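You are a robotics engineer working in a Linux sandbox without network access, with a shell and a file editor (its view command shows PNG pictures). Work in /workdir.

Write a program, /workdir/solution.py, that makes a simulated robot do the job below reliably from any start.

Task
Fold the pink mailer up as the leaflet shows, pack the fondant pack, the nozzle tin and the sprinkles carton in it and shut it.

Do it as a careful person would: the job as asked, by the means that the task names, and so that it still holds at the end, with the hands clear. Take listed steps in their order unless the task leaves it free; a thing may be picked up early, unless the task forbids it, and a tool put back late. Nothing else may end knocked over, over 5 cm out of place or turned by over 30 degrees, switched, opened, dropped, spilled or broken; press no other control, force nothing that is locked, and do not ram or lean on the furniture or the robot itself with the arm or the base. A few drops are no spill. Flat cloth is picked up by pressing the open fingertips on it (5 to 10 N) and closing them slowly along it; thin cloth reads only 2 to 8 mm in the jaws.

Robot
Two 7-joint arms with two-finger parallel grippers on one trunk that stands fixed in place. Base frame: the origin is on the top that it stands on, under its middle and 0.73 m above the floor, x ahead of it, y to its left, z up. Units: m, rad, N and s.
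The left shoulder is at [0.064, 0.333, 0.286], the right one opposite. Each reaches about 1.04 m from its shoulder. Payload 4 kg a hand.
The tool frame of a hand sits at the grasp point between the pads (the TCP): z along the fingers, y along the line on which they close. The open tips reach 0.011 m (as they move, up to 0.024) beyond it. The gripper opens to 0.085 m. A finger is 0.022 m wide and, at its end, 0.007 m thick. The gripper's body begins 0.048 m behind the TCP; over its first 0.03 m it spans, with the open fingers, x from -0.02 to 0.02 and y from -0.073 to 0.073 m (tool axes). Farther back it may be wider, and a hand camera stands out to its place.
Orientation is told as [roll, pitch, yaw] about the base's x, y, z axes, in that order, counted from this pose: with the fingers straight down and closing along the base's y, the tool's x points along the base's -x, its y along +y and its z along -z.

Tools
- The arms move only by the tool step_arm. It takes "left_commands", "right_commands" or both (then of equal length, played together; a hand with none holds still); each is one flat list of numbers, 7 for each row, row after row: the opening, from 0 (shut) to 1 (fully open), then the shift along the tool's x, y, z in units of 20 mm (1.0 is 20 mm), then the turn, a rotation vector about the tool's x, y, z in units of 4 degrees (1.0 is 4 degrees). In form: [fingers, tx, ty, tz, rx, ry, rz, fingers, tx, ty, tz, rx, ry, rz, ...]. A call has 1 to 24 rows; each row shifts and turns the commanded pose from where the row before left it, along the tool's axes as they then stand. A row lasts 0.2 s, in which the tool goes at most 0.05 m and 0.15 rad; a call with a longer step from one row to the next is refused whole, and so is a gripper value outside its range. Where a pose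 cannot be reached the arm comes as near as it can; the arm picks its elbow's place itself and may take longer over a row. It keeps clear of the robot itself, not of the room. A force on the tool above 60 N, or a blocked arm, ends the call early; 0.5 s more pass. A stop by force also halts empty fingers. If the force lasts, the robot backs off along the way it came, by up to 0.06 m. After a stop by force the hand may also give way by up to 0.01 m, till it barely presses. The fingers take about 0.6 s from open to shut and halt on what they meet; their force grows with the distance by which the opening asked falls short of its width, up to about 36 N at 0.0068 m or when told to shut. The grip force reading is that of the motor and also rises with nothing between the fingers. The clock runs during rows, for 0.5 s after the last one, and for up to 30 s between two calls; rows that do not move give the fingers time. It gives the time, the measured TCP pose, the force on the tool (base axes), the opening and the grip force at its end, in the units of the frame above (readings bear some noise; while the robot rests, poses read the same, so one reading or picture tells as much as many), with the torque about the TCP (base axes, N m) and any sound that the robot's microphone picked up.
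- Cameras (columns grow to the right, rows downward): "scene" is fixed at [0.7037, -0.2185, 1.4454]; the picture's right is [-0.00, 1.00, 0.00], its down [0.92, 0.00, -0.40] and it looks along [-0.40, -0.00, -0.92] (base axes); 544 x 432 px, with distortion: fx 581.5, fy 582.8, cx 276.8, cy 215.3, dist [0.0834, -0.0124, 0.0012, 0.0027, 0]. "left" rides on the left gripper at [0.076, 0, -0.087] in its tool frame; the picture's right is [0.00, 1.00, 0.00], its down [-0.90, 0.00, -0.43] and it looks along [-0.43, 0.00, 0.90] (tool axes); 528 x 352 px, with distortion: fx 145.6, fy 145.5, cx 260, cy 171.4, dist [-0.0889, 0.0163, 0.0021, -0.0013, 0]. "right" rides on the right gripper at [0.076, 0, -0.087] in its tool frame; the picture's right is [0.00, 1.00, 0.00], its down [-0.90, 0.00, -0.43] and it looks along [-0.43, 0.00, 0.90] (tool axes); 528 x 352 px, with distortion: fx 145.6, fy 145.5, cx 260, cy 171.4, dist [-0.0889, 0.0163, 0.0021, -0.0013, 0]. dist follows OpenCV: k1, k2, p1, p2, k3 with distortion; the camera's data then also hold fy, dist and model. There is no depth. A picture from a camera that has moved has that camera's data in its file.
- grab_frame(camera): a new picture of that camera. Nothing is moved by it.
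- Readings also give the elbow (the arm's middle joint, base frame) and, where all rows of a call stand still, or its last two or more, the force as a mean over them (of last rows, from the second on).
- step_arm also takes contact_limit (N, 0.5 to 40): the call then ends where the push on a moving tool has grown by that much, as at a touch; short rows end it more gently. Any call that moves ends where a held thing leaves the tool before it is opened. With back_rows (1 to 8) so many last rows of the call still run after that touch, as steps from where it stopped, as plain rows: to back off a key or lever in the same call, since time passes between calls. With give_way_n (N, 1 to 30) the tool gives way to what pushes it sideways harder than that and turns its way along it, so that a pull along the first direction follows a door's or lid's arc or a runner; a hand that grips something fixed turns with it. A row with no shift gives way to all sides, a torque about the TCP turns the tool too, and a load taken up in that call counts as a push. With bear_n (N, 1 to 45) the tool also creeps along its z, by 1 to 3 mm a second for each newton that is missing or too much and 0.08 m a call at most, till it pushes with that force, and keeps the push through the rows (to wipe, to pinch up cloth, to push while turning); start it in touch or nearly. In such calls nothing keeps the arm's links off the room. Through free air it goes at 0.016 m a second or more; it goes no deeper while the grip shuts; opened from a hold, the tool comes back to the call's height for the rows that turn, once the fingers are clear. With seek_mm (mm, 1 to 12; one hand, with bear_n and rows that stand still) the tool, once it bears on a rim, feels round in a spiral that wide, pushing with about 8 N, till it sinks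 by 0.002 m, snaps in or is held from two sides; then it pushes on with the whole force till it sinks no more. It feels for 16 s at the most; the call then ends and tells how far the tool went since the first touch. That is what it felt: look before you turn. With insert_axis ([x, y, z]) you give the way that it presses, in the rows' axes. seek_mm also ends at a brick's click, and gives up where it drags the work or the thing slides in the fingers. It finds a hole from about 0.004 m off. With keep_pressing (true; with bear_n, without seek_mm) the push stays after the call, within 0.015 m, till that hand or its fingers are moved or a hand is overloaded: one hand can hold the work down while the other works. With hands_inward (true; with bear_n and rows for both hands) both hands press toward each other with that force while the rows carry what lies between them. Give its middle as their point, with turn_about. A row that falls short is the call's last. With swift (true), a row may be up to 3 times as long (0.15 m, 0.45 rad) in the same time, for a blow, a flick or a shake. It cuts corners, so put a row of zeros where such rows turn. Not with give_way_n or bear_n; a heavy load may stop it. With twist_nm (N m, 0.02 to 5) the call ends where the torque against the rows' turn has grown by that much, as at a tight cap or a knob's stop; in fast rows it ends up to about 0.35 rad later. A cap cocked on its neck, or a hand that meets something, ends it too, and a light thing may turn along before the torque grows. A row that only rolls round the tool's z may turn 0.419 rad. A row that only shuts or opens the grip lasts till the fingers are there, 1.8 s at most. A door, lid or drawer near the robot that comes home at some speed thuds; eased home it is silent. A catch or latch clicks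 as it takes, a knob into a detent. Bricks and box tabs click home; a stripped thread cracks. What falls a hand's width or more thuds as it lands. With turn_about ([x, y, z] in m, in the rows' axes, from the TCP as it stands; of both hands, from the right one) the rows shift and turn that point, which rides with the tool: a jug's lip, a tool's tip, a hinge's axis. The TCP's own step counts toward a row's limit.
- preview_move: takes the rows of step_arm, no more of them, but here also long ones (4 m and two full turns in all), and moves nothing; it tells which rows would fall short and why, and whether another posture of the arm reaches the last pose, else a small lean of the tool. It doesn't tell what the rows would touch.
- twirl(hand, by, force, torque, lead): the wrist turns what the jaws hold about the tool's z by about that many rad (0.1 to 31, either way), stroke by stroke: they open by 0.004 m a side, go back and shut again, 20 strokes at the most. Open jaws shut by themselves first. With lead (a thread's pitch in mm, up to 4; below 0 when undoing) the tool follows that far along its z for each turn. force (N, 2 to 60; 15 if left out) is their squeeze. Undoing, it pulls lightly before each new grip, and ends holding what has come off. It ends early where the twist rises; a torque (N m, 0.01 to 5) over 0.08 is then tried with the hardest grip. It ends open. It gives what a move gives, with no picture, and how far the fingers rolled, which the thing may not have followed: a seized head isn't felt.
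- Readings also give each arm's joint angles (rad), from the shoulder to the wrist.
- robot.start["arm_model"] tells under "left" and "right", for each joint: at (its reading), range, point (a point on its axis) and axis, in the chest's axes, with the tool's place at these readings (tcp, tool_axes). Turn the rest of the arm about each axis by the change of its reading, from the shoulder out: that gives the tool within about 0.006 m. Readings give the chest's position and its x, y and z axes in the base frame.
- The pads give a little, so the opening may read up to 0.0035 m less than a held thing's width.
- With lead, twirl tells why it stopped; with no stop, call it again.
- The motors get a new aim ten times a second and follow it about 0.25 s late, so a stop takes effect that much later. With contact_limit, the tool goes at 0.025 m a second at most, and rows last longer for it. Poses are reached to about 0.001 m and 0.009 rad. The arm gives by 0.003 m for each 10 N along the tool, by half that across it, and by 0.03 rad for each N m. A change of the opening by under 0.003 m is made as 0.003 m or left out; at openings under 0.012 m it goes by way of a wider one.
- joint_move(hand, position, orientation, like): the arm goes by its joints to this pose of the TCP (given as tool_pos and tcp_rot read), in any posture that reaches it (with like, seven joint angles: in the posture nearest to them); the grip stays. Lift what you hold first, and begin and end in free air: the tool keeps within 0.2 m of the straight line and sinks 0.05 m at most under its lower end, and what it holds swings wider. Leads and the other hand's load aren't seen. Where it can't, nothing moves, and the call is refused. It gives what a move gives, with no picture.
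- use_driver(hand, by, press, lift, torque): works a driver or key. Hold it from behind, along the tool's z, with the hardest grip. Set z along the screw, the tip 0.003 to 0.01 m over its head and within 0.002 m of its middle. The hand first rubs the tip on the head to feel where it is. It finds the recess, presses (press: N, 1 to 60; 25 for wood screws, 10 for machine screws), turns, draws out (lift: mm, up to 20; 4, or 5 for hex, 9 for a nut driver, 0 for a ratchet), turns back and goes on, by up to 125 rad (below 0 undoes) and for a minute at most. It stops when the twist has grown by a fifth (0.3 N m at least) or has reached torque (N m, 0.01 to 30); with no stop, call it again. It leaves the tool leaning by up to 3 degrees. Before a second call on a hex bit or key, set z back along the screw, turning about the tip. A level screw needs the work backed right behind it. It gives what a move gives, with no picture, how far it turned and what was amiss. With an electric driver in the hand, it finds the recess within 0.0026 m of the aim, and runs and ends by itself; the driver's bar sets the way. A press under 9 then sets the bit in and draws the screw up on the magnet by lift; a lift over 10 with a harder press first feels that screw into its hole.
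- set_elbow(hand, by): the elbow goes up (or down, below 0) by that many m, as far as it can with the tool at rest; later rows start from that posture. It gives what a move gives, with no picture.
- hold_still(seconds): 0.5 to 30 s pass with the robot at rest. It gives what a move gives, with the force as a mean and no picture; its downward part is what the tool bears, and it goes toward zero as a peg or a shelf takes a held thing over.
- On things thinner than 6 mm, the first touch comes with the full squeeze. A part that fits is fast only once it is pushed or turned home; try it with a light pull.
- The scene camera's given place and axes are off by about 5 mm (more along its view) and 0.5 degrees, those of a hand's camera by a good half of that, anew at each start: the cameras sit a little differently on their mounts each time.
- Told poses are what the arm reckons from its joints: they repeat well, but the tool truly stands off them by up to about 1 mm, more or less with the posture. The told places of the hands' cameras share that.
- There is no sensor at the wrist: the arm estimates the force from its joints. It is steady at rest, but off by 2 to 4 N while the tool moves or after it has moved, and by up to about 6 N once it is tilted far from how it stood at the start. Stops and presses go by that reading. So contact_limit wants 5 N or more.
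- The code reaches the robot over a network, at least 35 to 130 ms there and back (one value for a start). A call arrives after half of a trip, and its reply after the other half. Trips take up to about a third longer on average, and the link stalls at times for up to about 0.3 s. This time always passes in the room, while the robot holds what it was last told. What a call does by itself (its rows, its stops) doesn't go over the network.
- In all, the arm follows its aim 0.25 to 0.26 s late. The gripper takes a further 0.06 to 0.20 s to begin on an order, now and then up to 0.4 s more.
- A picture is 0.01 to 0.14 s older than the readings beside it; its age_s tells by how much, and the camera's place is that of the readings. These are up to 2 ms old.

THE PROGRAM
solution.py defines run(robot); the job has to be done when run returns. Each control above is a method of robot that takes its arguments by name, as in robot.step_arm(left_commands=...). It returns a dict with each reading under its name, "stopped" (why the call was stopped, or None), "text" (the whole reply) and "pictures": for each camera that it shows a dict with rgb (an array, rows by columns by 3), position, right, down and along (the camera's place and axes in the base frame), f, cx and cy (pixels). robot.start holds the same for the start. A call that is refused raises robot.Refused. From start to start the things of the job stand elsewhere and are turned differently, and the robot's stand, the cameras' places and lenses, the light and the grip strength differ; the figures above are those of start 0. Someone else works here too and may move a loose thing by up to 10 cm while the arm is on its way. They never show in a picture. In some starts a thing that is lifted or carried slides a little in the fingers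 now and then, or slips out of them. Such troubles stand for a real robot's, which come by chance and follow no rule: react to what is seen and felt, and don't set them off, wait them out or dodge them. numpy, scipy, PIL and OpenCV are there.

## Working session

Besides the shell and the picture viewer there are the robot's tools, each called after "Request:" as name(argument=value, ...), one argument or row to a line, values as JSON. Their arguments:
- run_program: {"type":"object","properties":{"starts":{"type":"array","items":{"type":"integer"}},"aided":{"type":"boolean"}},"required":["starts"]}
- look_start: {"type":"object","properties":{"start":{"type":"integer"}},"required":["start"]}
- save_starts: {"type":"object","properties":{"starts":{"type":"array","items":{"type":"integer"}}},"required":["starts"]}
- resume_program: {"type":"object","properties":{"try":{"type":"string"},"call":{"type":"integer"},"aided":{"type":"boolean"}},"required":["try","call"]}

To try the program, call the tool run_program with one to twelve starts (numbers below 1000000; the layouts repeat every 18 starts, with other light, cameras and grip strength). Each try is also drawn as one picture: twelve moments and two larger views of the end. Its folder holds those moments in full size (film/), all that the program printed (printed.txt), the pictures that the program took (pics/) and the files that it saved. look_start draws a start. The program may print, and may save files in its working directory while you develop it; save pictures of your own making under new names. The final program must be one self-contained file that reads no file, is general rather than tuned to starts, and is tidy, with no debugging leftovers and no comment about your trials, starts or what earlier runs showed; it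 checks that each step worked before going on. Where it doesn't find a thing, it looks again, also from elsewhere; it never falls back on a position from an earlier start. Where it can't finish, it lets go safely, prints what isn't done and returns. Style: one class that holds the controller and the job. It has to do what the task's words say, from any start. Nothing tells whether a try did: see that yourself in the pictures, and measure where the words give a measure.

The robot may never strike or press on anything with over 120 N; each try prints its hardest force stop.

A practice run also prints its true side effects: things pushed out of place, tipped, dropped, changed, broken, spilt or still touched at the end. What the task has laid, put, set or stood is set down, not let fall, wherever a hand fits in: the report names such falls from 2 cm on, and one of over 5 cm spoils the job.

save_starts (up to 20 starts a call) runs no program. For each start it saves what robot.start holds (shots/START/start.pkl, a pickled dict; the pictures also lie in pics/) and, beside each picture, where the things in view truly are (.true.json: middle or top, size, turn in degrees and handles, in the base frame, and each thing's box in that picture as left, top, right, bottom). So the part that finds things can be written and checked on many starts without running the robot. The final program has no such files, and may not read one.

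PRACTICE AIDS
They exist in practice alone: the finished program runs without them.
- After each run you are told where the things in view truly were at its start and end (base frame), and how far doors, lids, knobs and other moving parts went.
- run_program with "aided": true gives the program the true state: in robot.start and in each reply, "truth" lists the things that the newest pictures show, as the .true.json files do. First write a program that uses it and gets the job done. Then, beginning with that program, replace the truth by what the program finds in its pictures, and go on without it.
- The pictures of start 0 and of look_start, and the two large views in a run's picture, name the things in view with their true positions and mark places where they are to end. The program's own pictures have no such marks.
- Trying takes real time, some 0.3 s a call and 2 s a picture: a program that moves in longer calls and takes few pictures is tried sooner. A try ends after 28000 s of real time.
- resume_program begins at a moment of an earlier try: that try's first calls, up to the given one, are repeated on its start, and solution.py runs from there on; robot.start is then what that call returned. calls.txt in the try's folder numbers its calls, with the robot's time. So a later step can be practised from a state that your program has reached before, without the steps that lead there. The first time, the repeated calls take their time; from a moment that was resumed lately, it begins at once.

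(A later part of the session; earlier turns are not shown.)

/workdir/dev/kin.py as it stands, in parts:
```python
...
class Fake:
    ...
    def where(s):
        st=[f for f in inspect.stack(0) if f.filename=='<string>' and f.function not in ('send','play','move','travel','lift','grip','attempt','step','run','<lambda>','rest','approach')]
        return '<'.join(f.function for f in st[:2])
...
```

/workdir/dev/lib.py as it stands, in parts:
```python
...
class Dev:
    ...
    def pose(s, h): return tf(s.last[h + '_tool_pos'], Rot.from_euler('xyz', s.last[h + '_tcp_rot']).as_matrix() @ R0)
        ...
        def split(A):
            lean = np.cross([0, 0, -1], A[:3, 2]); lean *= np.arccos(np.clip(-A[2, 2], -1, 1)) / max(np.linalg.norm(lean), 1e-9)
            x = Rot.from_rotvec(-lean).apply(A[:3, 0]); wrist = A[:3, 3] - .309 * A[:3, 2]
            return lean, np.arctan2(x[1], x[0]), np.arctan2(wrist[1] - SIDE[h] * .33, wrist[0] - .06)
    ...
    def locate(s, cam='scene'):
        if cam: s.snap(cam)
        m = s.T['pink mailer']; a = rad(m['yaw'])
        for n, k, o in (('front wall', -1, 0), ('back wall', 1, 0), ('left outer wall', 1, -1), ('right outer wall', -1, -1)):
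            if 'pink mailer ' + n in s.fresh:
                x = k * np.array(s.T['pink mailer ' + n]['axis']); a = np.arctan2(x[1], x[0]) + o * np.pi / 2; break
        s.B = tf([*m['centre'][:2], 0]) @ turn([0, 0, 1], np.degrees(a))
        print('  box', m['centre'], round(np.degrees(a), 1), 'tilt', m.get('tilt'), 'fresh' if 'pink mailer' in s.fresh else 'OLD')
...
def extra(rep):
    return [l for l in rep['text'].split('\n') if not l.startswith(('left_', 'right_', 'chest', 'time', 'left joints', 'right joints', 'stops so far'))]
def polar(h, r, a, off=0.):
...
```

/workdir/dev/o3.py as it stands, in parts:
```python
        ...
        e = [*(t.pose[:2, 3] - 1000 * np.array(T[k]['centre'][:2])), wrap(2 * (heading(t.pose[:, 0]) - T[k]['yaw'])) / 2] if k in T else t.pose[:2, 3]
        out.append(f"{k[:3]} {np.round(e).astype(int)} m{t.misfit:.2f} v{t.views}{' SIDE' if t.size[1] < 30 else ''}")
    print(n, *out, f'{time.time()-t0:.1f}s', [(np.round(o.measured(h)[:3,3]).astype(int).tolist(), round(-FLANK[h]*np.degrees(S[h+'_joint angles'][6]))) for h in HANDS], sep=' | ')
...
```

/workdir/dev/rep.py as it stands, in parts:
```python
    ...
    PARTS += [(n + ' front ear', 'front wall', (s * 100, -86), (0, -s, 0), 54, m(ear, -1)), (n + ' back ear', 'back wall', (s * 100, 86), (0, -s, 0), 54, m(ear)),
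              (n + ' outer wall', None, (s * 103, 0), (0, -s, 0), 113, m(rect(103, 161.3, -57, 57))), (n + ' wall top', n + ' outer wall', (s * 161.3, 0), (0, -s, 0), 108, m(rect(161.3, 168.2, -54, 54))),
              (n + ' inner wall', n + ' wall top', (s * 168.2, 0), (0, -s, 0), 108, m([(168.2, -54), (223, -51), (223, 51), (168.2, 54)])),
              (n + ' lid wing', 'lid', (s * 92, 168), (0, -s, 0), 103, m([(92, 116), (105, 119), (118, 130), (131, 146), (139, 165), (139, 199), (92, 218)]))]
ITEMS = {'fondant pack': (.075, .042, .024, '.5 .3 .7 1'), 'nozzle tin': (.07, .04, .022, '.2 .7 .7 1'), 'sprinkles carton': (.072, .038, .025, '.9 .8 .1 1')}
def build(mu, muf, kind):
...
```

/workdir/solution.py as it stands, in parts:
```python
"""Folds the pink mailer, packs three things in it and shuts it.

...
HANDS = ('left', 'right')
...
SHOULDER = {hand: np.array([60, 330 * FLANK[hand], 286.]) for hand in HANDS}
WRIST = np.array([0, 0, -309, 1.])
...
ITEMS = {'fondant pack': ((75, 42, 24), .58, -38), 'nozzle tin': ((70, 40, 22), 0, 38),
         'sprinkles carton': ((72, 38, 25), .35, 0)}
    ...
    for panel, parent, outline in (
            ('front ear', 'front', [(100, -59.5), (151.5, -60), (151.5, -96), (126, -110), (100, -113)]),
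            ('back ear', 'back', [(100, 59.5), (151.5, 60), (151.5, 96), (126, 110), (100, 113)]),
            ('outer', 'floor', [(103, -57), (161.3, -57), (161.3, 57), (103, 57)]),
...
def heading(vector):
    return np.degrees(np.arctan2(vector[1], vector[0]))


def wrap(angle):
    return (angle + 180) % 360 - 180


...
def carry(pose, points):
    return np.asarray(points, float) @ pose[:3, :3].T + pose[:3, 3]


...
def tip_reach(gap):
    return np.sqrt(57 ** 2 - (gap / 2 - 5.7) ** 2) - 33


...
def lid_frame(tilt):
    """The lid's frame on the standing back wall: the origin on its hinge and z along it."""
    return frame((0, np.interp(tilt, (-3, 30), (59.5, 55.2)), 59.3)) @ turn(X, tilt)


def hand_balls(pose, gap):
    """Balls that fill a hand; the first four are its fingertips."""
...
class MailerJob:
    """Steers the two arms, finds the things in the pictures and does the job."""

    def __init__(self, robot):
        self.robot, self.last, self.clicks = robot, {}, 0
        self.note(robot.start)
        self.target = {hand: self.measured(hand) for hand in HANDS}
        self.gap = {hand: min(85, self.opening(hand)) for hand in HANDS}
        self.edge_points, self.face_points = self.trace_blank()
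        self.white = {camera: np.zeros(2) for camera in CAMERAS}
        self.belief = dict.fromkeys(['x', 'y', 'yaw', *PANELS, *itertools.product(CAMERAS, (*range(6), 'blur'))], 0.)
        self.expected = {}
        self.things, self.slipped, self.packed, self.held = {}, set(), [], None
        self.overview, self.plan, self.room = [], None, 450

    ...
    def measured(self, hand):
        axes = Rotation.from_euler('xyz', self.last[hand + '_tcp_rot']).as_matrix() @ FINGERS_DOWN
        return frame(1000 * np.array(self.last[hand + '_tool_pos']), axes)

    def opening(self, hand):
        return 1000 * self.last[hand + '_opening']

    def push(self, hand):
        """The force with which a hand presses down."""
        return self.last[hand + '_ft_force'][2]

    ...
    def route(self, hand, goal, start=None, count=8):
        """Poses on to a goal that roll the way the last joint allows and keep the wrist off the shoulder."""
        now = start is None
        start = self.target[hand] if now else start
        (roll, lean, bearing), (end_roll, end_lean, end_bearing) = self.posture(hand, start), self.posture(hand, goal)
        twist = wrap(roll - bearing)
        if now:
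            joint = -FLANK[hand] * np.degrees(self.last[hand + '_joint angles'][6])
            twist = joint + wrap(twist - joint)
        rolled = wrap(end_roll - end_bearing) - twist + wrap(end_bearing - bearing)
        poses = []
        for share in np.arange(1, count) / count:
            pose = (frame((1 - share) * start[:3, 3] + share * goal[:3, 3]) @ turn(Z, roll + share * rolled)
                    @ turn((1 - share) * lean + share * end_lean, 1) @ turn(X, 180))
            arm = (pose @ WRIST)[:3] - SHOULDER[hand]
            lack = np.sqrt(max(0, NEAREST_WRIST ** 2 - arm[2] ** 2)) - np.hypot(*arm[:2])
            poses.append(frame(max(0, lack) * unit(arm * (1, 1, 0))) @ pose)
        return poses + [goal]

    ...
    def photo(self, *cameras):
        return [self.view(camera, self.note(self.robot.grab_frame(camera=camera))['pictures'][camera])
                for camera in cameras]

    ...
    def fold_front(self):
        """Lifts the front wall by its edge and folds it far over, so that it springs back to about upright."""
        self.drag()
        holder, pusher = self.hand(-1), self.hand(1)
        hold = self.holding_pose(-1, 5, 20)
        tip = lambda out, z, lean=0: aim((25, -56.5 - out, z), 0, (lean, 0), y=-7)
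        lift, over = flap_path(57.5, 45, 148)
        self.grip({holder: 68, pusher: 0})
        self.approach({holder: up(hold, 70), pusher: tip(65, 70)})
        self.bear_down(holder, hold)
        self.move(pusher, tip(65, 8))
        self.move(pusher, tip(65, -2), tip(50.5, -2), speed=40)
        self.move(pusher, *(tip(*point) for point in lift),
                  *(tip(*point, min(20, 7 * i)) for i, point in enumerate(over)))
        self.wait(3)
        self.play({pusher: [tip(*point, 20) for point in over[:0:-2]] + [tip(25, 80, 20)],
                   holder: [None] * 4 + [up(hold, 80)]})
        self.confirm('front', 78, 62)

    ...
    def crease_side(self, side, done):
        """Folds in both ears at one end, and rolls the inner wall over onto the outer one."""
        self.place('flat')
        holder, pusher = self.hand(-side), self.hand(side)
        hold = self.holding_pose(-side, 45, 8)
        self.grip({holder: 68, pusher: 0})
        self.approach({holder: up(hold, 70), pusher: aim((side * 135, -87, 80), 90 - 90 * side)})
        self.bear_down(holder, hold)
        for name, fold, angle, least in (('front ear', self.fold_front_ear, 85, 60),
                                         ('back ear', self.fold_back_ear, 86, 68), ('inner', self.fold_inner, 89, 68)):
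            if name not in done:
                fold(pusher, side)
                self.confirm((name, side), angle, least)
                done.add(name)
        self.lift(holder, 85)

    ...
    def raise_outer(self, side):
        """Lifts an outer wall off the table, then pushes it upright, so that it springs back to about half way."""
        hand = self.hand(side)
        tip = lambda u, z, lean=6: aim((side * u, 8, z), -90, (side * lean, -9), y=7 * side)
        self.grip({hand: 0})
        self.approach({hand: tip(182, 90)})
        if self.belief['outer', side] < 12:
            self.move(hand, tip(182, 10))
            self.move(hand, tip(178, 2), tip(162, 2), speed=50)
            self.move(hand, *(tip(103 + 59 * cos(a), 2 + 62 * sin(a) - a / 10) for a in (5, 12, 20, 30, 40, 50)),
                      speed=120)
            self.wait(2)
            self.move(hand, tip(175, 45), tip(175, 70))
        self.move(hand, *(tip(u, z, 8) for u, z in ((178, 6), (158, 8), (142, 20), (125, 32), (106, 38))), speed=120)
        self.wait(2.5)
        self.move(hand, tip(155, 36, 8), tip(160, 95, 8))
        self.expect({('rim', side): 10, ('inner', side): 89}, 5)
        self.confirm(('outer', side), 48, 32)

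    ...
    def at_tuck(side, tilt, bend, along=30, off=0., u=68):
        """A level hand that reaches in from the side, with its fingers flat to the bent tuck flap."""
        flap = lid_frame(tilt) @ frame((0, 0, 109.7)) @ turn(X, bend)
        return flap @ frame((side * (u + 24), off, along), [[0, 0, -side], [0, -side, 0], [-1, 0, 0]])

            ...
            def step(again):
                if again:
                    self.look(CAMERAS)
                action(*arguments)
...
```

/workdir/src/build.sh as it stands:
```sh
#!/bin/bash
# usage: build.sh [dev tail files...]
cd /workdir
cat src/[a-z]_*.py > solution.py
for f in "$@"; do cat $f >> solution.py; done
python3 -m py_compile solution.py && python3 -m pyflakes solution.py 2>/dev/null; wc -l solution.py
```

```bash
cd /workdir; cat > dev/tail.py <<'EOF'


import pickle, time, sys, zlib, base64, copy
np.set_printoptions(precision=1, suppress=True, linewidth=220)
TRUE = {'front': 'front wall', 'back': 'back wall', 'lid': 'lid', 'tuck': 'tuck flap'}
for k, s in ((1, 'right'), (-1, 'left')):
    TRUE.update({(a, k): f'{s} {b}' for a, b in (('front ear', 'front ear'), ('back ear', 'back ear'), ('outer', 'outer wall'), ('rim', 'wall top'), ('inner', 'inner wall'), ('wing', 'lid wing'))})
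short = lambda n: n if isinstance(n, str) else ''.join(w[:2] for w in n[0].split()) + '+-'[n[1] < 0]
STATE = None; UNTIL = None
def log(*a):
    with open('log.txt', 'a') as f: print(*a, file=f)
def where():
    f = sys._getframe(1); out = []
    while f:
        n = f.f_code.co_name
        if n not in ('send', 'play', 'move', 'note', 'where', 'attempt', 'step', 'run', '<lambda>', '<listcomp>', 'call', 'report'): out.append(f'{n}:{f.f_lineno}' if len(out) == 0 else n)
        if n == 'attempt': break
        f = f.f_back
    return '<'.join(out[:3])
class Count:
    def __init__(s, robot): s.robot = robot; s.start = robot.start; s.Refused = robot.Refused; s.n = 0
    def __getattr__(s, name):
        def call(**k):
            s.n += 1; return getattr(s.robot, name)(**k)
        return call
class Dev(MailerJob):
    keep = True; said = {}; quiet = False
    def __init__(s, robot):
        s.T = {}; s.fresh = set(); s.dump = []; s.shots = 0; s.sill = {}; super().__init__(Count(robot))
    def note(s, rep):
        for t in rep.get('truth') or []: s.T[t['name']] = t; s.fresh.add(t['name'])
        ex = [l for l in rep.get('text', '').split('\n') if l and not l.startswith(('left_', 'right_', 'chest', 'time', 'left joints', 'right joints', 'stops so far'))]
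        r = super().note(rep)
        if s.quiet: return r
        if not rep.get('pictures') and hasattr(s, 'belief'):
            out = f"   c{s.robot.n} t{rep.get('time', 0):.0f} {where()}"
            for h in HANDS:
                P = s.measured(h); key = (tuple(P[:3, 3].round()), round(s.opening(h)))
                if s.said.get(h) != key or abs(np.array(s.last[h + '_ft_force'])).max() > 6:
                    out += f" |{h[0].upper()} {carry(np.linalg.inv(s.box), P[:3, 3] + tip_reach(min(85, s.opening(h))) * P[:3, 2]).round().astype(int)} g{s.opening(h):.0f} F{np.round(s.last[h + '_ft_force']).astype(int)}"
                s.said[h] = key
                E = 1000 * np.array(s.last[h + '_elbow']); W = (P @ WRIST)[:3]
                A = np.array([(*p, 50) for a, b in ((SHOULDER[h], E), (E, W), (W, W + 200 * P[:3, 2])) for p in np.linspace(a, b, 8)]); A = np.vstack([A, hand_balls(P, 40)])
                c = (np.hypot(np.maximum(467 - A[:, 0], 0), np.maximum(np.abs(A[:, 2] - 382) - 28, 0)) - A[:, 3]).min(); q = np.degrees(s.last[h + '_joint angles'])
                if c < 20 or abs(q[6]) > 160 or abs(q[2]) > 60: out += f" SILL{h[0]}{c:.0f} q{q.round().astype(int)}"
            log(out, str(ex)[:230] if ex else '')
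        return r
    def view(s, camera, picture):
        v = super().view(camera, picture); s.shots += 1; v.n = s.shots
        if s.keep:
            pickle.dump(dict(camera=camera, picture={**picture, 'rgb': cv2.imencode('.png', np.asarray(picture['rgb'], np.uint8))[1]}, last={k: x for k, x in s.last.items() if k not in ('pictures', 'truth')}, T=s.T, belief=s.belief, expected=s.expected, white=s.white, things=s.things), open(f'view{s.shots:03d}.pkl', 'wb'))
        return v
    def true_pose(s):
        m = s.T['pink mailer']; a = m['yaw']
        for n, k, o in (('front wall', -1, 0), ('back wall', 1, 0), ('left outer wall', 1, -90), ('right outer wall', -1, -90)):
            t = s.T.get('pink mailer ' + n)
            if t and 'pink mailer ' + n in s.fresh: b = heading(k * np.array(t['axis'])) + o; a = a + np.clip(wrap(b - a), -.5, .5) if abs(wrap(b - a)) < 3 else b; break
        return np.array([1000 * m['centre'][0], 1000 * m['centre'][1], a])
    def report(s, tag):
        b = s.site; out = f"{tag} t{s.last['time']:.0f} v{s.shots} at{b}"
        if s.T and 'pink mailer' in s.T:
            e = b - s.true_pose(); e[2] = wrap(e[2]); out += f" err{e}{'' if 'pink mailer' in s.fresh else 'OLD'}"
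        for n, k in TRUE.items():
            if 'pink mailer ' + k in s.fresh or not s.T:
                t = s.T['pink mailer ' + k]['now'] if s.T else np.nan; key = (round(np.nan_to_num(t) / 3), round(s.belief[n] / 3))
                if s.said.get(n, (0, 0)) != key: out += f" {short(n)}={t:.0f}/{s.belief[n]:.0f}"
                s.said[n] = key
        s.fresh = set(); log(out)
    def thing_errors(s, names=ITEMS):
        for n, t in s.things.items():
            if n in s.T and n in names:
                T = s.T[n]; log('  THING', n, (1000 * np.array(T['centre'])).round(), T['yaw'], 'err', np.array([*(t.pose[:2, 3] - 1000 * np.array(T['centre'][:2])), wrap(2 * (heading(t.pose[:, 0]) - T['yaw'])) / 2]), f'm{t.misfit:.2f}')
    def locate(s, views, *a, **k):
        t = time.process_time(); r = super().locate(views, *a, **k); s.quiet or s.report(f' LOOK {where()} {"".join(v.camera[0] for v in views)} d{r[0]:.1f} m{r[1]:.3f} cpu{time.process_time() - t:.1f}'); return r
    def gauge(s, name, *a, **k):
        r = super().gauge(name, *a, **k); s.quiet or log(f' GAUGE {short(name)} {r:.0f}'); return r
    def survey(s):
        super().survey(); s.report('SURVEY'); s.thing_errors()
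    def fit_thing(s, name, views, place, size):
        t = super().fit_thing(name, views, place, size)
        if not s.quiet and 'pick_up' in where():
            T = s.T.get(name); log(' FIT', name, t and (t.pose[:2, 3].round(1), round(heading(t.pose[:, 0])), round(t.misfit, 2)), T and ((1000 * np.array(T['centre'])).round(), T['yaw']))
        return t
    def pick_up(s, name, g, *a, **k):
        log(f' PICK {name} at {s.things[name].pose[:2, 3]} {g.hand} angle {g.angle} lean {np.degrees(np.arcsin(-g.hold[0, 2])):.0f} cost {g.cost:.0f} for {where()}'); super().pick_up(name, g, *a, **k)
    def withdraw(s, *a, **k):
        log('TROUBLE', repr(sys.exc_info()[1])); super().withdraw(*a, **k)
    SKIP = ('robot', 'last', 'edge_points', 'face_points', 'T', 'fresh', 'dump', 'sill')
    def checkpoint(s, i):
        d = {k: v for k, v in s.__dict__.items() if k not in s.SKIP}
        d['overview'] = [SimpleNamespace(camera=v.camera, told=v.told, f=v.f, centre=v.centre, ground=v.ground.astype(np.int8)) for v in s.overview]
        pickle.dump((i, s.robot.n, d), open(f'state{i:02d}.pkl', 'wb'))
    def steps(s):
        steps = super().steps(); first = 0
        if STATE:
            first, s.robot.n, d = pickle.loads(zlib.decompress(base64.b85decode(STATE))); s.__dict__.update(d)
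        def wrapped(i, what, step):
            def call(again):
                if not again: s.checkpoint(i)
                log(f'STEP {i} {what} c{s.robot.n} t{s.last["time"]:.0f}' + ' AGAIN' * again); return step(again)
            return call
        return [(st[0], wrapped(i, *st[:2]), *st[2:]) for i, st in enumerate(steps)][first:UNTIL]
def run(robot):
    job = Dev(robot); job.run(); job.photo('scene'); job.report('END'); print('end', job.robot.n, job.last['time'])
EOF
cat > dev/mk.py <<'EOF'
#!/usr/bin/env python3
# usage: mk.py [run step] [until=N] [extra.py]  -> builds solution.py with the dev tail
import sys, zlib, base64, pickle, subprocess
a=sys.argv[1:]; extra=[x for x in a if x.endswith('.py')]; until=[x for x in a if x.startswith('until=')]; a=[x for x in a if x not in extra+until]
subprocess.run(['/workdir/src/build.sh','dev/tail.py',*extra])
with open('/workdir/solution.py','a') as f:
    if until: f.write(f'UNTIL = {until[0][6:]}\n')
    if a:
        raw=open(f'/workdir/runs/{a[0]}/state{int(a[1]):02d}.pkl','rb').read(); print('resume at call',pickle.loads(raw)[1])
        f.write(f'STATE = {base64.b85encode(zlib.compress(raw,9))!r}\n')
EOF
chmod +x dev/mk.py; sed -i 's/o = Dev(Fake(D\[0\]\[.last.\])); o.keep = False/Dev.quiet = True; o = Dev(Fake(D[0]["last"])); o.keep = False/' dev/off.py; dev/mk.py
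```

```text
1470 solution.py
```

Request:
run_program(
  starts=[8,0,5,13],
  aided=true,
)

```text
start 8: the program ran to its end; ended at 738 s after 482 calls; force stops 0; side effects: none; picture: runs/043_start8/film.png
truly, at the start (base frame, m): pink mailer middle [0.166, -0.06, 0.002], turned 81.0 degrees; fondant pack middle [0.187, -0.383, 0.012], turned 0.0 degrees; pink mailer inside top [0.162, -0.059, 0.003], turned 81.0 degrees; nozzle tin middle [0.157, 0.322, 0.011], turned 93.0 degrees; sprinkles carton middle [0.091, 0.226, 0.013], turned 119.0 degrees; pink mailer right front ear middle [0.269, 0.049, 0.002], turned to -0.0 degrees (shut 90.0, open 0.0); pink mailer left front ear middle [0.228, -0.197, 0.002], turned to -0.0 degrees (shut 90.0, open 0.0); pink mailer right inner wall middle [0.198, 0.134, 0.002], turned to 0.0 degrees (shut 90.0, open 0.0); pink mailer right wall top middle [0.193, 0.103, 0.002], turned to 0.0 degrees (shut 90.0, open 0.0); pink mailer front wall middle [0.25, -0.074, 0.002], turned to 0.0 degrees (shut 90.0, open 0.0); pink mailer right outer wall middle [0.188, 0.071, 0.002], turned to -0.0 degrees (shut 90.0, open 0.0); pink mailer left outer wall middle [0.144, -0.191, 0.002], turned to -0.0 degrees (shut 90.0, open 0.0); pink mailer left wall top middle [0.139, -0.222, 0.002], turned to 0.0 degrees (shut 90.0, open 0.0); pink mailer left inner wall middle [0.134, -0.254, 0.002], turned to 0.0 degrees (shut 90.0, open 0.0); pink mailer right back ear middle [0.103, 0.077, 0.002], turned to 0.0 degrees (shut 90.0, open 0.0)
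truly, at the end (base frame, m): pink mailer left wall top middle [0.16, -0.176, 0.06], turned to 79.3 degrees (shut 90.0, open 0.0); pink mailer left outer wall middle [0.16, -0.179, 0.031], turned to 89.6 degrees (shut 90.0, open 0.0); pink mailer left lid wing middle [0.16, -0.168, 0.037], turned to 88.6 degrees (shut 90.0, open 0.0); pink mailer left inner wall middle [0.16, -0.172, 0.032], turned to 100.2 degrees (shut 90.0, open 0.0); pink mailer front wall middle [0.217, -0.076, 0.03], turned to 89.1 degrees (shut 90.0, open 0.0); pink mailer tuck flap middle [0.214, -0.076, 0.032], turned to 89.8 degrees (shut 90.0, open 0.0); pink mailer lid middle [0.16, -0.076, 0.058], turned to 89.8 degrees (shut 90.0, open 0.0); pink mailer right wall top middle [0.161, 0.024, 0.061], turned to 72.6 degrees (shut 90.0, open 0.0); pink mailer right outer wall middle [0.161, 0.028, 0.031], turned to 89.8 degrees (shut 90.0, open 0.0); pink mailer right inner wall middle [0.161, 0.021, 0.033], turned to 106.6 degrees (shut 90.0, open 0.0); pink mailer back wall middle [0.105, -0.075, 0.031], turned to 91.3 degrees (shut 90.0, open 0.0); pink mailer right lid wing middle [0.161, 0.017, 0.037], turned to 88.6 degrees (shut 90.0, open 0.0)
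truly, parts that move: pink mailer right front ear turns from 90 (shut) to 0 (open) degrees: -0 at the start, -0.4 to 154.1 on the way, 89.5 at the end; pink mailer left front ear turns from 90 (shut) to 0 (open) degrees: -0 at the start, -9.9 to 150.7 on the way, 89.5 at the end; pink mailer right inner wall turns from 90 (shut) to 0 (open) degrees: 0 at the start, 0 to 154.3 on the way, 106.6 at the end; pink mailer right wall top turns from 90 (shut) to 0 (open) degrees: 0 at the start, 0 to 80.1 on the way, 72.6 at the end; pink mailer front wall turns from 90 (shut) to 0 (open) degrees: 0 at the start, 0 to 139.6 on the way, 89.1 at the end; pink mailer right outer wall turns from 90 (shut) to 0 (open) degrees: -0 at the start, -0.1 to 90.4 on the way, 89.8 at the end; pink mailer left outer wall turns from 90 (shut) to 0 (open) degrees: -0 at the start, -0.1 to 90.6 on the way, 89.6 at the end; pink mailer left wall top turns from 90 (shut) to 0 (open) degrees: 0 at the start, -0.1 to 82.8 on the way, 79.3 at the end
Trouble while folding the front wall: the fold front rests at 10 degrees.
The mailer is folded, packed and shut.
end 482 736.7

start 0: the program ran to its end; ended at 800 s after 520 calls; force stops 0; side effects: none; picture: runs/043_start0/film.png
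truly, at the start (base frame, m): pink mailer middle [0.159, -0.081, 0.002], turned 68.0 degrees; fondant pack middle [0.109, -0.622, 0.012], turned -168.0 degrees; pink mailer inside top [0.155, -0.08, 0.003], turned 68.0 degrees; nozzle tin middle [0.305, 0.212, 0.011], turned 64.0 degrees; pink mailer right front ear middle [0.284, 0.002, 0.002], turned to -0.0 degrees (shut 90.0, open 0.0); pink mailer front wall middle [0.238, -0.114, 0.002], turned to 0.0 degrees (shut 90.0, open 0.0); pink mailer right outer wall middle [0.209, 0.041, 0.002], turned to -0.0 degrees (shut 90.0, open 0.0); pink mailer right wall top middle [0.221, 0.071, 0.002], turned to 0.0 degrees (shut 90.0, open 0.0); pink mailer right inner wall middle [0.233, 0.101, 0.002], turned to 0.0 degrees (shut 90.0, open 0.0); pink mailer left front ear middle [0.19, -0.229, 0.002], turned to -0.0 degrees (shut 90.0, open 0.0); pink mailer right back ear middle [0.128, 0.066, 0.002], turned to 0.0 degrees (shut 90.0, open 0.0); pink mailer back wall middle [0.08, -0.049, 0.002], turned to -0.0 degrees (shut 90.0, open 0.0); pink mailer left outer wall middle [0.109, -0.204, 0.002], turned to -0.0 degrees (shut 90.0, open 0.0); pink mailer left wall top middle [0.097, -0.234, 0.002], turned to 0.0 degrees (shut 90.0, open 0.0)
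truly, at the end (base frame, m): pink mailer left wall top middle [0.163, -0.176, 0.06], turned to 89.0 degrees (shut 90.0, open 0.0); pink mailer left outer wall middle [0.163, -0.179, 0.031], turned to 89.5 degrees (shut 90.0, open 0.0); pink mailer left lid wing middle [0.163, -0.168, 0.038], turned to 88.4 degrees (shut 90.0, open 0.0); pink mailer front wall middle [0.221, -0.076, 0.03], turned to 89.4 degrees (shut 90.0, open 0.0); pink mailer tuck flap middle [0.218, -0.076, 0.032], turned to 89.8 degrees (shut 90.0, open 0.0); pink mailer lid middle [0.163, -0.075, 0.059], turned to 89.8 degrees (shut 90.0, open 0.0); pink mailer right wall top middle [0.164, 0.025, 0.06], turned to 76.7 degrees (shut 90.0, open 0.0); pink mailer right outer wall middle [0.165, 0.028, 0.031], turned to 89.7 degrees (shut 90.0, open 0.0); pink mailer back wall middle [0.108, -0.075, 0.031], turned to 91.0 degrees (shut 90.0, open 0.0); pink mailer right inner wall middle [0.164, 0.021, 0.033], turned to 102.6 degrees (shut 90.0, open 0.0)
truly, parts that move: pink mailer right front ear turns from 90 (shut) to 0 (open) degrees: -0 at the start, -10.3 to 154.1 on the way, 89.5 at the end; pink mailer front wall turns from 90 (shut) to 0 (open) degrees: 0 at the start, 0 to 139.8 on the way, 89.4 at the end; pink mailer right outer wall turns from 90 (shut) to 0 (open) degrees: -0 at the start, -0.1 to 90.4 on the way, 89.7 at the end; pink mailer right wall top turns from 90 (shut) to 0 (open) degrees: 0 at the start, 0 to 81.1 on the way, 76.7 at the end; pink mailer right inner wall turns from 90 (shut) to 0 (open) degrees: 0 at the start, 0 to 154.3 on the way, 102.6 at the end; pink mailer left front ear turns from 90 (shut) to 0 (open) degrees: -0 at the start, -10.3 to 151.2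 on the way, 89.5 at the end; pink mailer right back ear turns from 90 (shut) to 0 (open) degrees: 0 at the start, 0 to 150.6 on the way, 89.5 at the end; pink mailer back wall turns from 90 (shut) to 0 (open) degrees: -0 at the start, -0.1 to 91.3 on the way, 91 at the end
Trouble while folding the front wall: the fold front rests at 5 degrees.
Trouble while locking the second end: the tabs did not click home.
The mailer is folded, packed and shut.
end 520 798.0

start 5: the program ran to its end; ended at 219 s after 160 calls; force stops 0; side effects: none; picture: runs/043_start5/film.png
truly, at the start (base frame, m): pink mailer middle [0.169, 0.113, 0.002], turned -80.0 degrees; fondant pack middle [0.0, 0.55, 0.012], turned -140.0 degrees; pink mailer inside top [0.173, 0.113, 0.003], turned -80.0 degrees; nozzle tin middle [0.107, -0.192, 0.011], turned 125.0 degrees; sprinkles carton middle [0.282, -0.186, 0.013], turned 33.0 degrees; pink mailer right lid wing middle [0.357, 0.031, 0.002], turned to 0.0 degrees (shut 90.0, open 0.0); leaflet middle [0.482, 0.548, 0.133], turned -92.0 degrees; pink mailer right back ear middle [0.274, 0.005, 0.002], turned to 0.0 degrees (shut 90.0, open 0.0); pink mailer lid middle [0.336, 0.143, 0.002], turned to -0.0 degrees (shut 90.0, open 0.0); pink mailer tuck flap middle [0.415, 0.157, 0.002], turned to -0.0 degrees (shut 90.0, open 0.0); pink mailer back wall middle [0.253, 0.128, 0.002], turned to -0.0 degrees (shut 90.0, open 0.0); pink mailer right outer wall middle [0.192, -0.018, 0.002], turned to -0.0 degrees (shut 90.0, open 0.0); pink mailer right wall top middle [0.198, -0.05, 0.002], turned to 0.0 degrees (shut 90.0, open 0.0); pink mailer right inner wall middle [0.204, -0.081, 0.002], turned to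 0.0 degrees (shut 90.0, open 0.0); pink mailer left lid wing middle [0.316, 0.254, 0.002], turned to 0.0 degrees (shut 90.0, open 0.0); pink mailer left back ear middle [0.23, 0.25, 0.002], turned to 0.0 degrees (shut 90.0, open 0.0)
truly, at the end (base frame, m): pink mailer middle [0.315, 0.001, 0.002], turned -80.0 degrees; fondant pack middle [0.0, 0.55, 0.012], turned -140.0 degrees; pink mailer inside top [0.319, 0.001, 0.003], turned -80.0 degrees; nozzle tin middle [0.287, 0.357, 0.011], turned -60.0 degrees; sprinkles carton middle [0.291, -0.33, 0.013], turned 0.0 degrees; pink mailer right inner wall middle [0.348, -0.193, 0.002], turned to -0.0 degrees (shut 90.0, open 0.0); pink mailer left inner wall middle [0.281, 0.195, 0.002], turned to -0.0 degrees (shut 90.0, open 0.0); pink mailer right wall top middle [0.343, -0.162, 0.002], turned to 0.1 degrees (shut 90.0, open 0.0); pink mailer left back ear middle [0.377, 0.138, 0.002], turned to 0.9 degrees (shut 90.0, open 0.0); pink mailer left wall top middle [0.287, 0.163, 0.002], turned to -0.0 degrees (shut 90.0, open 0.0); leaflet middle [0.482, 0.548, 0.133], turned -92.0 degrees; pink mailer left lid wing middle [0.463, 0.141, 0.002], turned to 0.5 degrees (shut 90.0, open 0.0); pink mailer right outer wall middle [0.337, -0.13, 0.002], turned to 0.2 degrees (shut 90.0, open 0.0); pink mailer left outer wall middle [0.292, 0.131, 0.002], turned to 0.2 degrees (shut 90.0, open 0.0); pink mailer right back ear middle [0.419, -0.108, 0.002], turned to 0.8 degrees (shut 90.0, open 0.0); pink mailer right front ear middle [0.253, -0.136, 0.002], turned to 0.2 degrees (shut 90.0, open 0.0)
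truly, parts that move: pink mailer right lid wing turns from 90 (shut) to 0 (open) degrees: 0 at the start, 0 to 0.4 on the way, 0.4 at the end; pink mailer right back ear turns from 90 (shut) to 0 (open) degrees: 0 at the start, 0 to 0.8 on the way, 0.8 at the end; pink mailer lid turns from 90 (shut) to 0 (open) degrees: -0 at the start, -0 to 0.2 on the way, 0.1 at the end; pink mailer tuck flap turns from 90 (shut) to 0 (open) degrees: -0 at the start, -0 to -0 on the way, 0 at the end; pink mailer back wall turns from 90 (shut) to 0 (open) degrees: -0 at the start, -0 to -0 on the way, -0 at the end; pink mailer right outer wall turns from 90 (shut) to 0 (open) degrees: -0 at the start, -0 to 0.3 on the way, 0.2 at the end; pink mailer right wall top turns from 90 (shut) to 0 (open) degrees: 0 at the start, 0 to 0.2 on the way, 0.1 at the end; pink mailer right inner wall turns from 90 (shut) to 0 (open) degrees: 0 at the start, 0 to 0 on the way, -0 at the end
Trouble while folding the front wall: the fold front rests at 0 degrees.
Trouble while folding the front wall: the fold front rests at 0 degrees.
Trouble while folding the front wall: the fold front rests at 1 degrees.
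Stopped: folding the front wall keeps failing. Not done: folding the front wall; creasing the ears and inner wall of an end; creasing the ears and inner wall of an end; locking the first end; locking the second end; packing the fondant pack; packing the nozzle tin; packing the sprinkles carton; lowering the lid; tucking the lid in.
end 160 219.2

start 13: the program ran to its end; ended at 462 s after 302 calls; force stops 1, the hardest at 69 N; side effects: none; picture: runs/043_start13/film.png
truly, at the start (base frame, m): pink mailer middle [0.206, -0.144, 0.002], turned 60.0 degrees; fondant pack middle [0.231, -0.525, 0.012], turned -44.0 degrees; pink mailer inside top [0.202, -0.142, 0.003], turned 60.0 degrees; nozzle tin middle [0.278, 0.151, 0.011], turned -20.0 degrees; sprinkles carton middle [0.098, 0.193, 0.013], turned 162.0 degrees; pink mailer right front ear middle [0.341, -0.078, 0.002], turned to -0.0 degrees (shut 90.0, open 0.0); pink mailer right inner wall middle [0.304, 0.026, 0.002], turned to 0.0 degrees (shut 90.0, open 0.0); pink mailer left front ear middle [0.216, -0.294, 0.002], turned to -0.0 degrees (shut 90.0, open 0.0); pink mailer right wall top middle [0.289, -0.001, 0.002], turned to 0.0 degrees (shut 90.0, open 0.0); pink mailer right outer wall middle [0.272, -0.029, 0.002], turned to -0.0 degrees (shut 90.0, open 0.0); pink mailer front wall middle [0.28, -0.187, 0.002], turned to 0.0 degrees (shut 90.0, open 0.0)
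truly, at the end (base frame, m): pink mailer middle [0.23, -0.062, 0.002], turned 89.0 degrees; fondant pack middle [0.231, -0.525, 0.012], turned -44.0 degrees; pink mailer inside top [0.226, -0.062, 0.003], turned 89.0 degrees; nozzle tin middle [0.292, 0.33, 0.011], turned -1.0 degrees; sprinkles carton middle [0.218, 0.379, 0.013], turned -151.0 degrees; pink mailer left inner wall middle [0.226, -0.226, 0.031], turned to 87.7 degrees (shut 90.0, open 0.0); pink mailer left front ear middle [0.271, -0.164, 0.036], turned to 85.5 degrees (shut 90.0, open 0.0); pink mailer left wall top middle [0.226, -0.226, 0.002], turned to 8.8 degrees (shut 90.0, open 0.0); pink mailer left outer wall middle [0.227, -0.194, 0.002], turned to 0.0 degrees (shut 90.0, open 0.0); pink mailer left back ear middle [0.169, -0.162, 0.039], turned to 86.4 degrees (shut 90.0, open 0.0); pink mailer front wall middle [0.297, -0.063, 0.028], turned to 69.2 degrees (shut 90.0, open 0.0); pink mailer right inner wall middle [0.233, 0.049, 0.07], turned to 51.2 degrees (shut 90.0, open 0.0); pink mailer right front ear middle [0.275, 0.038, 0.036], turned to 88.5 degrees (shut 90.0, open 0.0); pink mailer right outer wall middle [0.233, 0.058, 0.025], turned to 54.7 degrees (shut 90.0, open 0.0); pink mailer left lid wing middle [0.088, -0.172, 0.08], turned to 0.5 degrees (shut 90.0, open 0.0); pink mailer right back ear middle [0.173, 0.045, 0.038], turned to 76.8 degrees (shut 90.0, open 0.0)
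truly, parts that move: pink mailer right front ear turns from 90 (shut) to 0 (open) degrees: -0 at the start, -10.3 to 154.5 on the way, 88.5 at the end; pink mailer right inner wall turns from 90 (shut) to 0 (open) degrees: 0 at the start, 0 to 154.5 on the way, 51.2 at the end; pink mailer left front ear turns from 90 (shut) to 0 (open) degrees: -0 at the start, -10.3 to 151.1 on the way, 85.5 at the end; pink mailer right wall top turns from 90 (shut) to 0 (open) degrees: 0 at the start, 0 to 109.6 on the way, 44.8 at the end; pink mailer right outer wall turns from 90 (shut) to 0 (open) degrees: -0 at the start, -0.1 to 98.9 on the way, 54.7 at the end; pink mailer front wall turns from 90 (shut) to 0 (open) degrees: 0 at the start, 0 to 139.8 on the way, 69.2 at the end; pink mailer left outer wall turns from 90 (shut) to 0 (open) degrees: -0 at the start, -0.1 to 0.5 on the way, 0 at the end; pink mailer left wall top turns from 90 (shut) to 0 (open) degrees: 0 at the start, 0 to 21.9 on the way, 8.8 at the end
Trouble while moving the nozzle tin aside: the nozzle tin is not where it was.
Trouble while locking the first end: the fold ('outer', 1) rests at 20 degrees.
Trouble while locking the first end: stopped in row 7 (left hand): the force on the tool passed its limit at 69 N (the readings are from after the stop); the commanded pose is now the measured one.
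Trouble while locking the first end: the mailer cannot be made out.
Stopped: locking the first end keeps failing. Not done: locking the first end; locking the second end; packing the fondant pack; packing the nozzle tin; packing the sprinkles carton; lowering the lid; tucking the lid in.
end 302 461.5
```

```bash
cd /workdir; grep -v '^   c' runs/043_start8/log.txt | cut -c1-220
```

```text
STEP 0 looking for the mailer and the things c0 t0
SURVEY t16 v12 at[165.9 -59.7  80.5] err[-0.1  0.3 -0.3]
  THING fondant pack [ 187. -383.   12.] 0.0 err [-0.3  1.7 -1.4] m0.23
  THING nozzle tin [157. 322.  11.] 93.0 err [-1.1  0.9  2.6] m0.10
  THING sprinkles carton [ 91. 226.  13.] 119.0 err [0.6 0.1 0.5] m0.02
STEP 1 clearing the table c13 t16
 PICK nozzle tin at [155.9 322.9] left angle 270 lean 32 cost 42 for pick_up:1451<park<make_way
 FIT nozzle tin (array([154.2, 321.7]), 92, np.float64(0.06)) (array([157., 322.,  11.]), 93.0)
 PICK sprinkles carton at [ 91.6 226.1] left angle 0 lean 32 cost 12 for pick_up:1451<park<make_way
 FIT sprinkles carton (array([ 90.6, 225.6]), -61, np.float64(0.01)) (array([ 91., 226.,  13.]), 119.0)
STEP 2 folding the front wall c43 t71
 LOOK locate:1440<look<drag lr d0.3 m0.004 cpu0.1 t76 v16 at[166.4 -60.3  80.5] err[ 0.4 -0.3 -0.3]
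 LOOK locate:1440<look<drag lr d0.4 m0.003 cpu0.1 t82 v18 at[247.8 -33.3  80.5] err[ 0.8 -0.3 -0.4]
 LOOK locate:1440<look<drag lr d0.3 m0.004 cpu0.1 t85 v20 at[247.5 -33.3  80.5] err[ 0.5 -0.3 -0.3]
 LOOK locate:1440<look<drag lr d0.4 m0.003 cpu0.1 t91 v22 at[291.  -13.6  80.3] err[1.  0.4 0.1]
 LOOK locate:1440<look<approach lr d0.2 m0.004 cpu0.1 t97 v24 at[290.2 -14.3  80.2] err[ 0.2 -0.3 -0. ]
 LOOK locate:1440<look<confirm lrs d0.3 m0.089 cpu0.5 t114 v27 at[289.  -14.7  80. ] err[-0.  -0.7 -0.2] front=11/91
 LOOK locate:1440<look<confirm lrs d0.3 m0.089 cpu0.5 t114 v27 at[289.  -14.7  80. ] err[-0.  -0.7  0. ]OLD
 GAUGE front 10
TROUBLE RuntimeError('the fold front rests at 10 degrees')
STEP 2 folding the front wall c85 t129 AGAIN
 LOOK locate:1440<look lrs d0.4 m0.001 cpu0.1 t129 v30 at[288.6 -14.1  80.2] err[-0.4 -0.1 -0.1] front=11/9
 LOOK locate:1440<look<drag lr d0.2 m0.004 cpu0.1 t138 v32 at[289.3 -14.2  80.2] err[ 0.3 -0.2 -0.1] front=11/12
 LOOK locate:1440<look<drag lr d0.3 m0.003 cpu0.1 t143 v34 at[301.9  -2.5  80.7] err[ 0.9 -0.5 -0.2]
 LOOK locate:1440<look<approach lr d0.2 m0.004 cpu0.1 t149 v36 at[301.1  -2.8  80.5] err[ 0.1 -0.8 -0.3]
 LOOK locate:1440<look<confirm lrs d0.3 m0.009 cpu0.1 t168 v39 at[299.9  -3.7  80.2] err[-0.1 -1.7 -0.1] front=79/82
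 GAUGE front 82
STEP 3 creasing the ears and inner wall of an end c117 t168
 LOOK locate:1440<look<approach lr d0.3 m0.002 cpu0.1 t179 v41 at[300.4  -2.6  80.5] err[ 0.4 -0.6  0.2]
 LOOK locate:1440<look<approach lr d0.2 m0.003 cpu0.1 t198 v43 at[298.8  -0.5  89.9] err[-0.2 -0.5 -0.1]
 LOOK locate:1440<look<confirm lrs d0.2 m0.004 cpu0.2 t213 v46 at[296.8   0.1  90.6] err[-0.2 -0.9 -0.5] front=71/73 frea+=87/85
 GAUGE frea+ 85
 LOOK locate:1440<look<confirm lrs d0.1 m0.004 cpu0.1 t230 v49 at[296.5   0.1  90.7] err[-0.5 -0.9 -0.5] baea+=86/86
 GAUGE baea+ 86
 LOOK locate:1440<look<confirm lrs d0.2 m0.004 cpu0.2 t245 v52 at[296.7   0.   90.6] err[-0.3 -1.  -0.5] baea+=86/89 ri+=10/10 in+=89/89
 GAUGE in+ 89
STEP 4 creasing the ears and inner wall of an end c165 t248
 LOOK locate:1440<look<approach lr d0.2 m0.008 cpu0.2 t254 v54 at[297.4   0.5  90.8] err[ 0.4 -0.5 -0.3] baea+=86/87 ri+=10/11
 LOOK locate:1440<look<confirm lrs d0.1 m0.010 cpu0.2 t269 v57 at[297.6   0.2  90.8] err[ 0.6 -0.8 -0.3] front=73/76 frea-=85/85
 GAUGE frea- 85
 LOOK locate:1440<look<confirm lrs d0.1 m0.010 cpu0.2 t286 v60 at[297.3   0.4  90.6] err[ 0.3 -0.6  0. ] baea-=87/87
 GAUGE baea- 87
 LOOK locate:1440<look<confirm lrs d0.1 m0.011 cpu0.3 t302 v63 at[297.3   0.5  90.7] err[ 0.3 -0.5  0.1] baea-=87/89 ri-=10/10 in-=89/89
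 GAUGE in- 89
STEP 5 locking the first end c202 t306
 LOOK locate:1440<look<approach lr d0.4 m0.005 cpu0.2 t316 v65 at[297.    0.2  90.7] err[-0.  -0.8  0.1] frea+=87/86 ri+=9/10
 LOOK locate:1440<look<approach lr d0.3 m0.007 cpu0.2 t334 v67 at[314.4 -57.7 120. ] err[-0.6 -0.7  0.1] front=80/83 frea+=87/90 ri+=9/11 in+=88/91 frea-=85/86
 LOOK locate:1440<look<approach lr d0.2 m0.017 cpu0.2 t368 v69 at[231.8 -51.2  89.7] err[-1.2  1.8  0.2] back=85/84 frea+=87/85 baea+=86/89 ri+=9/10 frea-=85/85 baea-=91/89 ri-=10/6 in-=88/92
 LOOK locate:1440<look<confirm lrs d0.2 m0.017 cpu0.3 t383 v72 at[234.8 -55.4  87.1] err[-1.2  1.6 -0.1] back=85/86 frea+=89/85 baea+=89/89 ou+=46/48 ri+=9/11 in+=89/90 baea-=94/89
 GAUGE ou+ 48
STEP 6 locking the second end c282 t431
 LOOK locate:1440<look<approach lr d0.5 m0.004 cpu0.2 t440 v74 at[229.6 -50.1  91.5] err[ 0.6 -1.1 -0.2] front=88/90 back=87/88 frea+=90/90 ou+=90/90 ri+=73/78 in+=106/101 baea-=87/89 ri-=10/10 in-=88/89
 LOOK locate:1440<look<approach lr d0.5 m0.000 cpu0.2 t443 v76 at[227.6 -49.8  91.7] err[-1.4 -0.8 -0. ] back=87/89
 LOOK locate:1440<look<approach lr d0.6 m0.000 cpu0.1 t461 v78 at[233.7 113.4  70. ] err[-0.3  0.4 -0.1] front=89/90 back=87/88
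 LOOK locate:1440<look<approach lr d0.3 m0.002 cpu0.2 t468 v80 at[235. 113.  70.] err[ 1.  -0.  -0.2] in-=88/88
 LOOK locate:1440<look<confirm lrs d0.3 m0.001 cpu0.2 t484 v83 at[234.4 113.4  70.4] err[0.4 0.4 0.3] frea-=86/85 ou-=49/48 in-=88/88
 GAUGE ou- 48
STEP 7 packing the fondant pack c344 t526
 LOOK locate:1440<look<pack lrs d0.7 m0.000 cpu0.2 t526 v86 at[243.7  -2.3  89.5] err[ 0.7 -0.3  0. ] back=89/90 frea-=90/90 baea-=90/90 ou-=90/90 ri-=80/78 in-=100/101
 PICK fondant pack at [ 186.7 -381.3] right angle 0 lean 24 cost 8 for pick_up:1451<pack
 FIT fondant pack (array([ 185. , -383.4]), 1, np.float64(0.12)) (array([ 187., -383.,   12.]), 0.0)
 LOOK locate:1440<look<pack lr d0.5 m0.004 cpu0.1 t540 v89 at[243.3  -3.1  89.5] err[ 0.3 -1.1  0. ] back=89/88
STEP 8 packing the nozzle tin c368 t555
 LOOK locate:1440<look<pack lrs d0.7 m0.018 cpu0.2 t555 v93 at[244.2  -4.1  89.2] err[ 0.2 -1.1 -0.2] back=89/90
 PICK nozzle tin at [290. 330.] left angle 0 lean 8 cost 0 for pick_up:1451<pack
 FIT nozzle tin (array([288.1, 326.6]), 0, np.float64(0.11)) (array([289., 327.,  11.]), 1.0)
 LOOK locate:1440<look<pack lr d0.5 m0.021 cpu0.2 t568 v96 at[244.   -3.1  89.2] err[-0.  -0.1 -0.2] back=89/88
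STEP 9 packing the sprinkles carton c400 t594
 LOOK locate:1440<look<pack lrs d0.7 m0.020 cpu0.3 t594 v100 at[244.2  -4.1  89.2] err[ 0.2 -1.1 -0.2] back=89/90
 PICK sprinkles carton at [255. 405.] left angle 0 lean 8 cost 0 for pick_up:1451<pack
 FIT sprinkles carton (array([255.5, 404.1]), 0, np.float64(0.05)) (array([255., 405.,  13.]), 180.0)
 LOOK locate:1440<look<pack lr d0.5 m0.020 cpu0.1 t608 v103 at[244.2  -3.2  89.2] err[ 0.2 -0.2 -0.2] back=89/88
STEP 10 lowering the lid c425 t625
 LOOK locate:1440<look<approach lr d0.8 m0.046 cpu0.5 t629 v106 at[241.6  -3.4  89. ] err[-2.4 -0.4 -0.5] back=89/91
 LOOK locate:1440<look<approach lrs d0.6 m0.037 cpu0.2 t629 v107 at[243.9  -3.9  89. ] err[-0.1 -0.9 -0.5]
 LOOK locate:1440<look<confirm lrs d0.6 m0.010 cpu0.3 t673 v110 at[160.3 -75.3  90. ] err[ 0.3 -0.3 -0. ] lid=55/55 wi+=88/87 ri-=80/78 wi-=88/87
 GAUGE lid 55
STEP 11 tucking the lid in c450 t673
 LOOK locate:1440<look<confirm lrs d0.8 m0.015 cpu0.3 t737 v113 at[161.  -76.2  89.6] err[ 1.  -0.2  0.1] lid=90/88 tuck=90/89 in+=107/101 wi+=89/87 wi-=89/87
 GAUGE lid 88
END t737 v114 at[161.  -76.2  89.6] err[ 1.  -0.2  0.1]OLD
```

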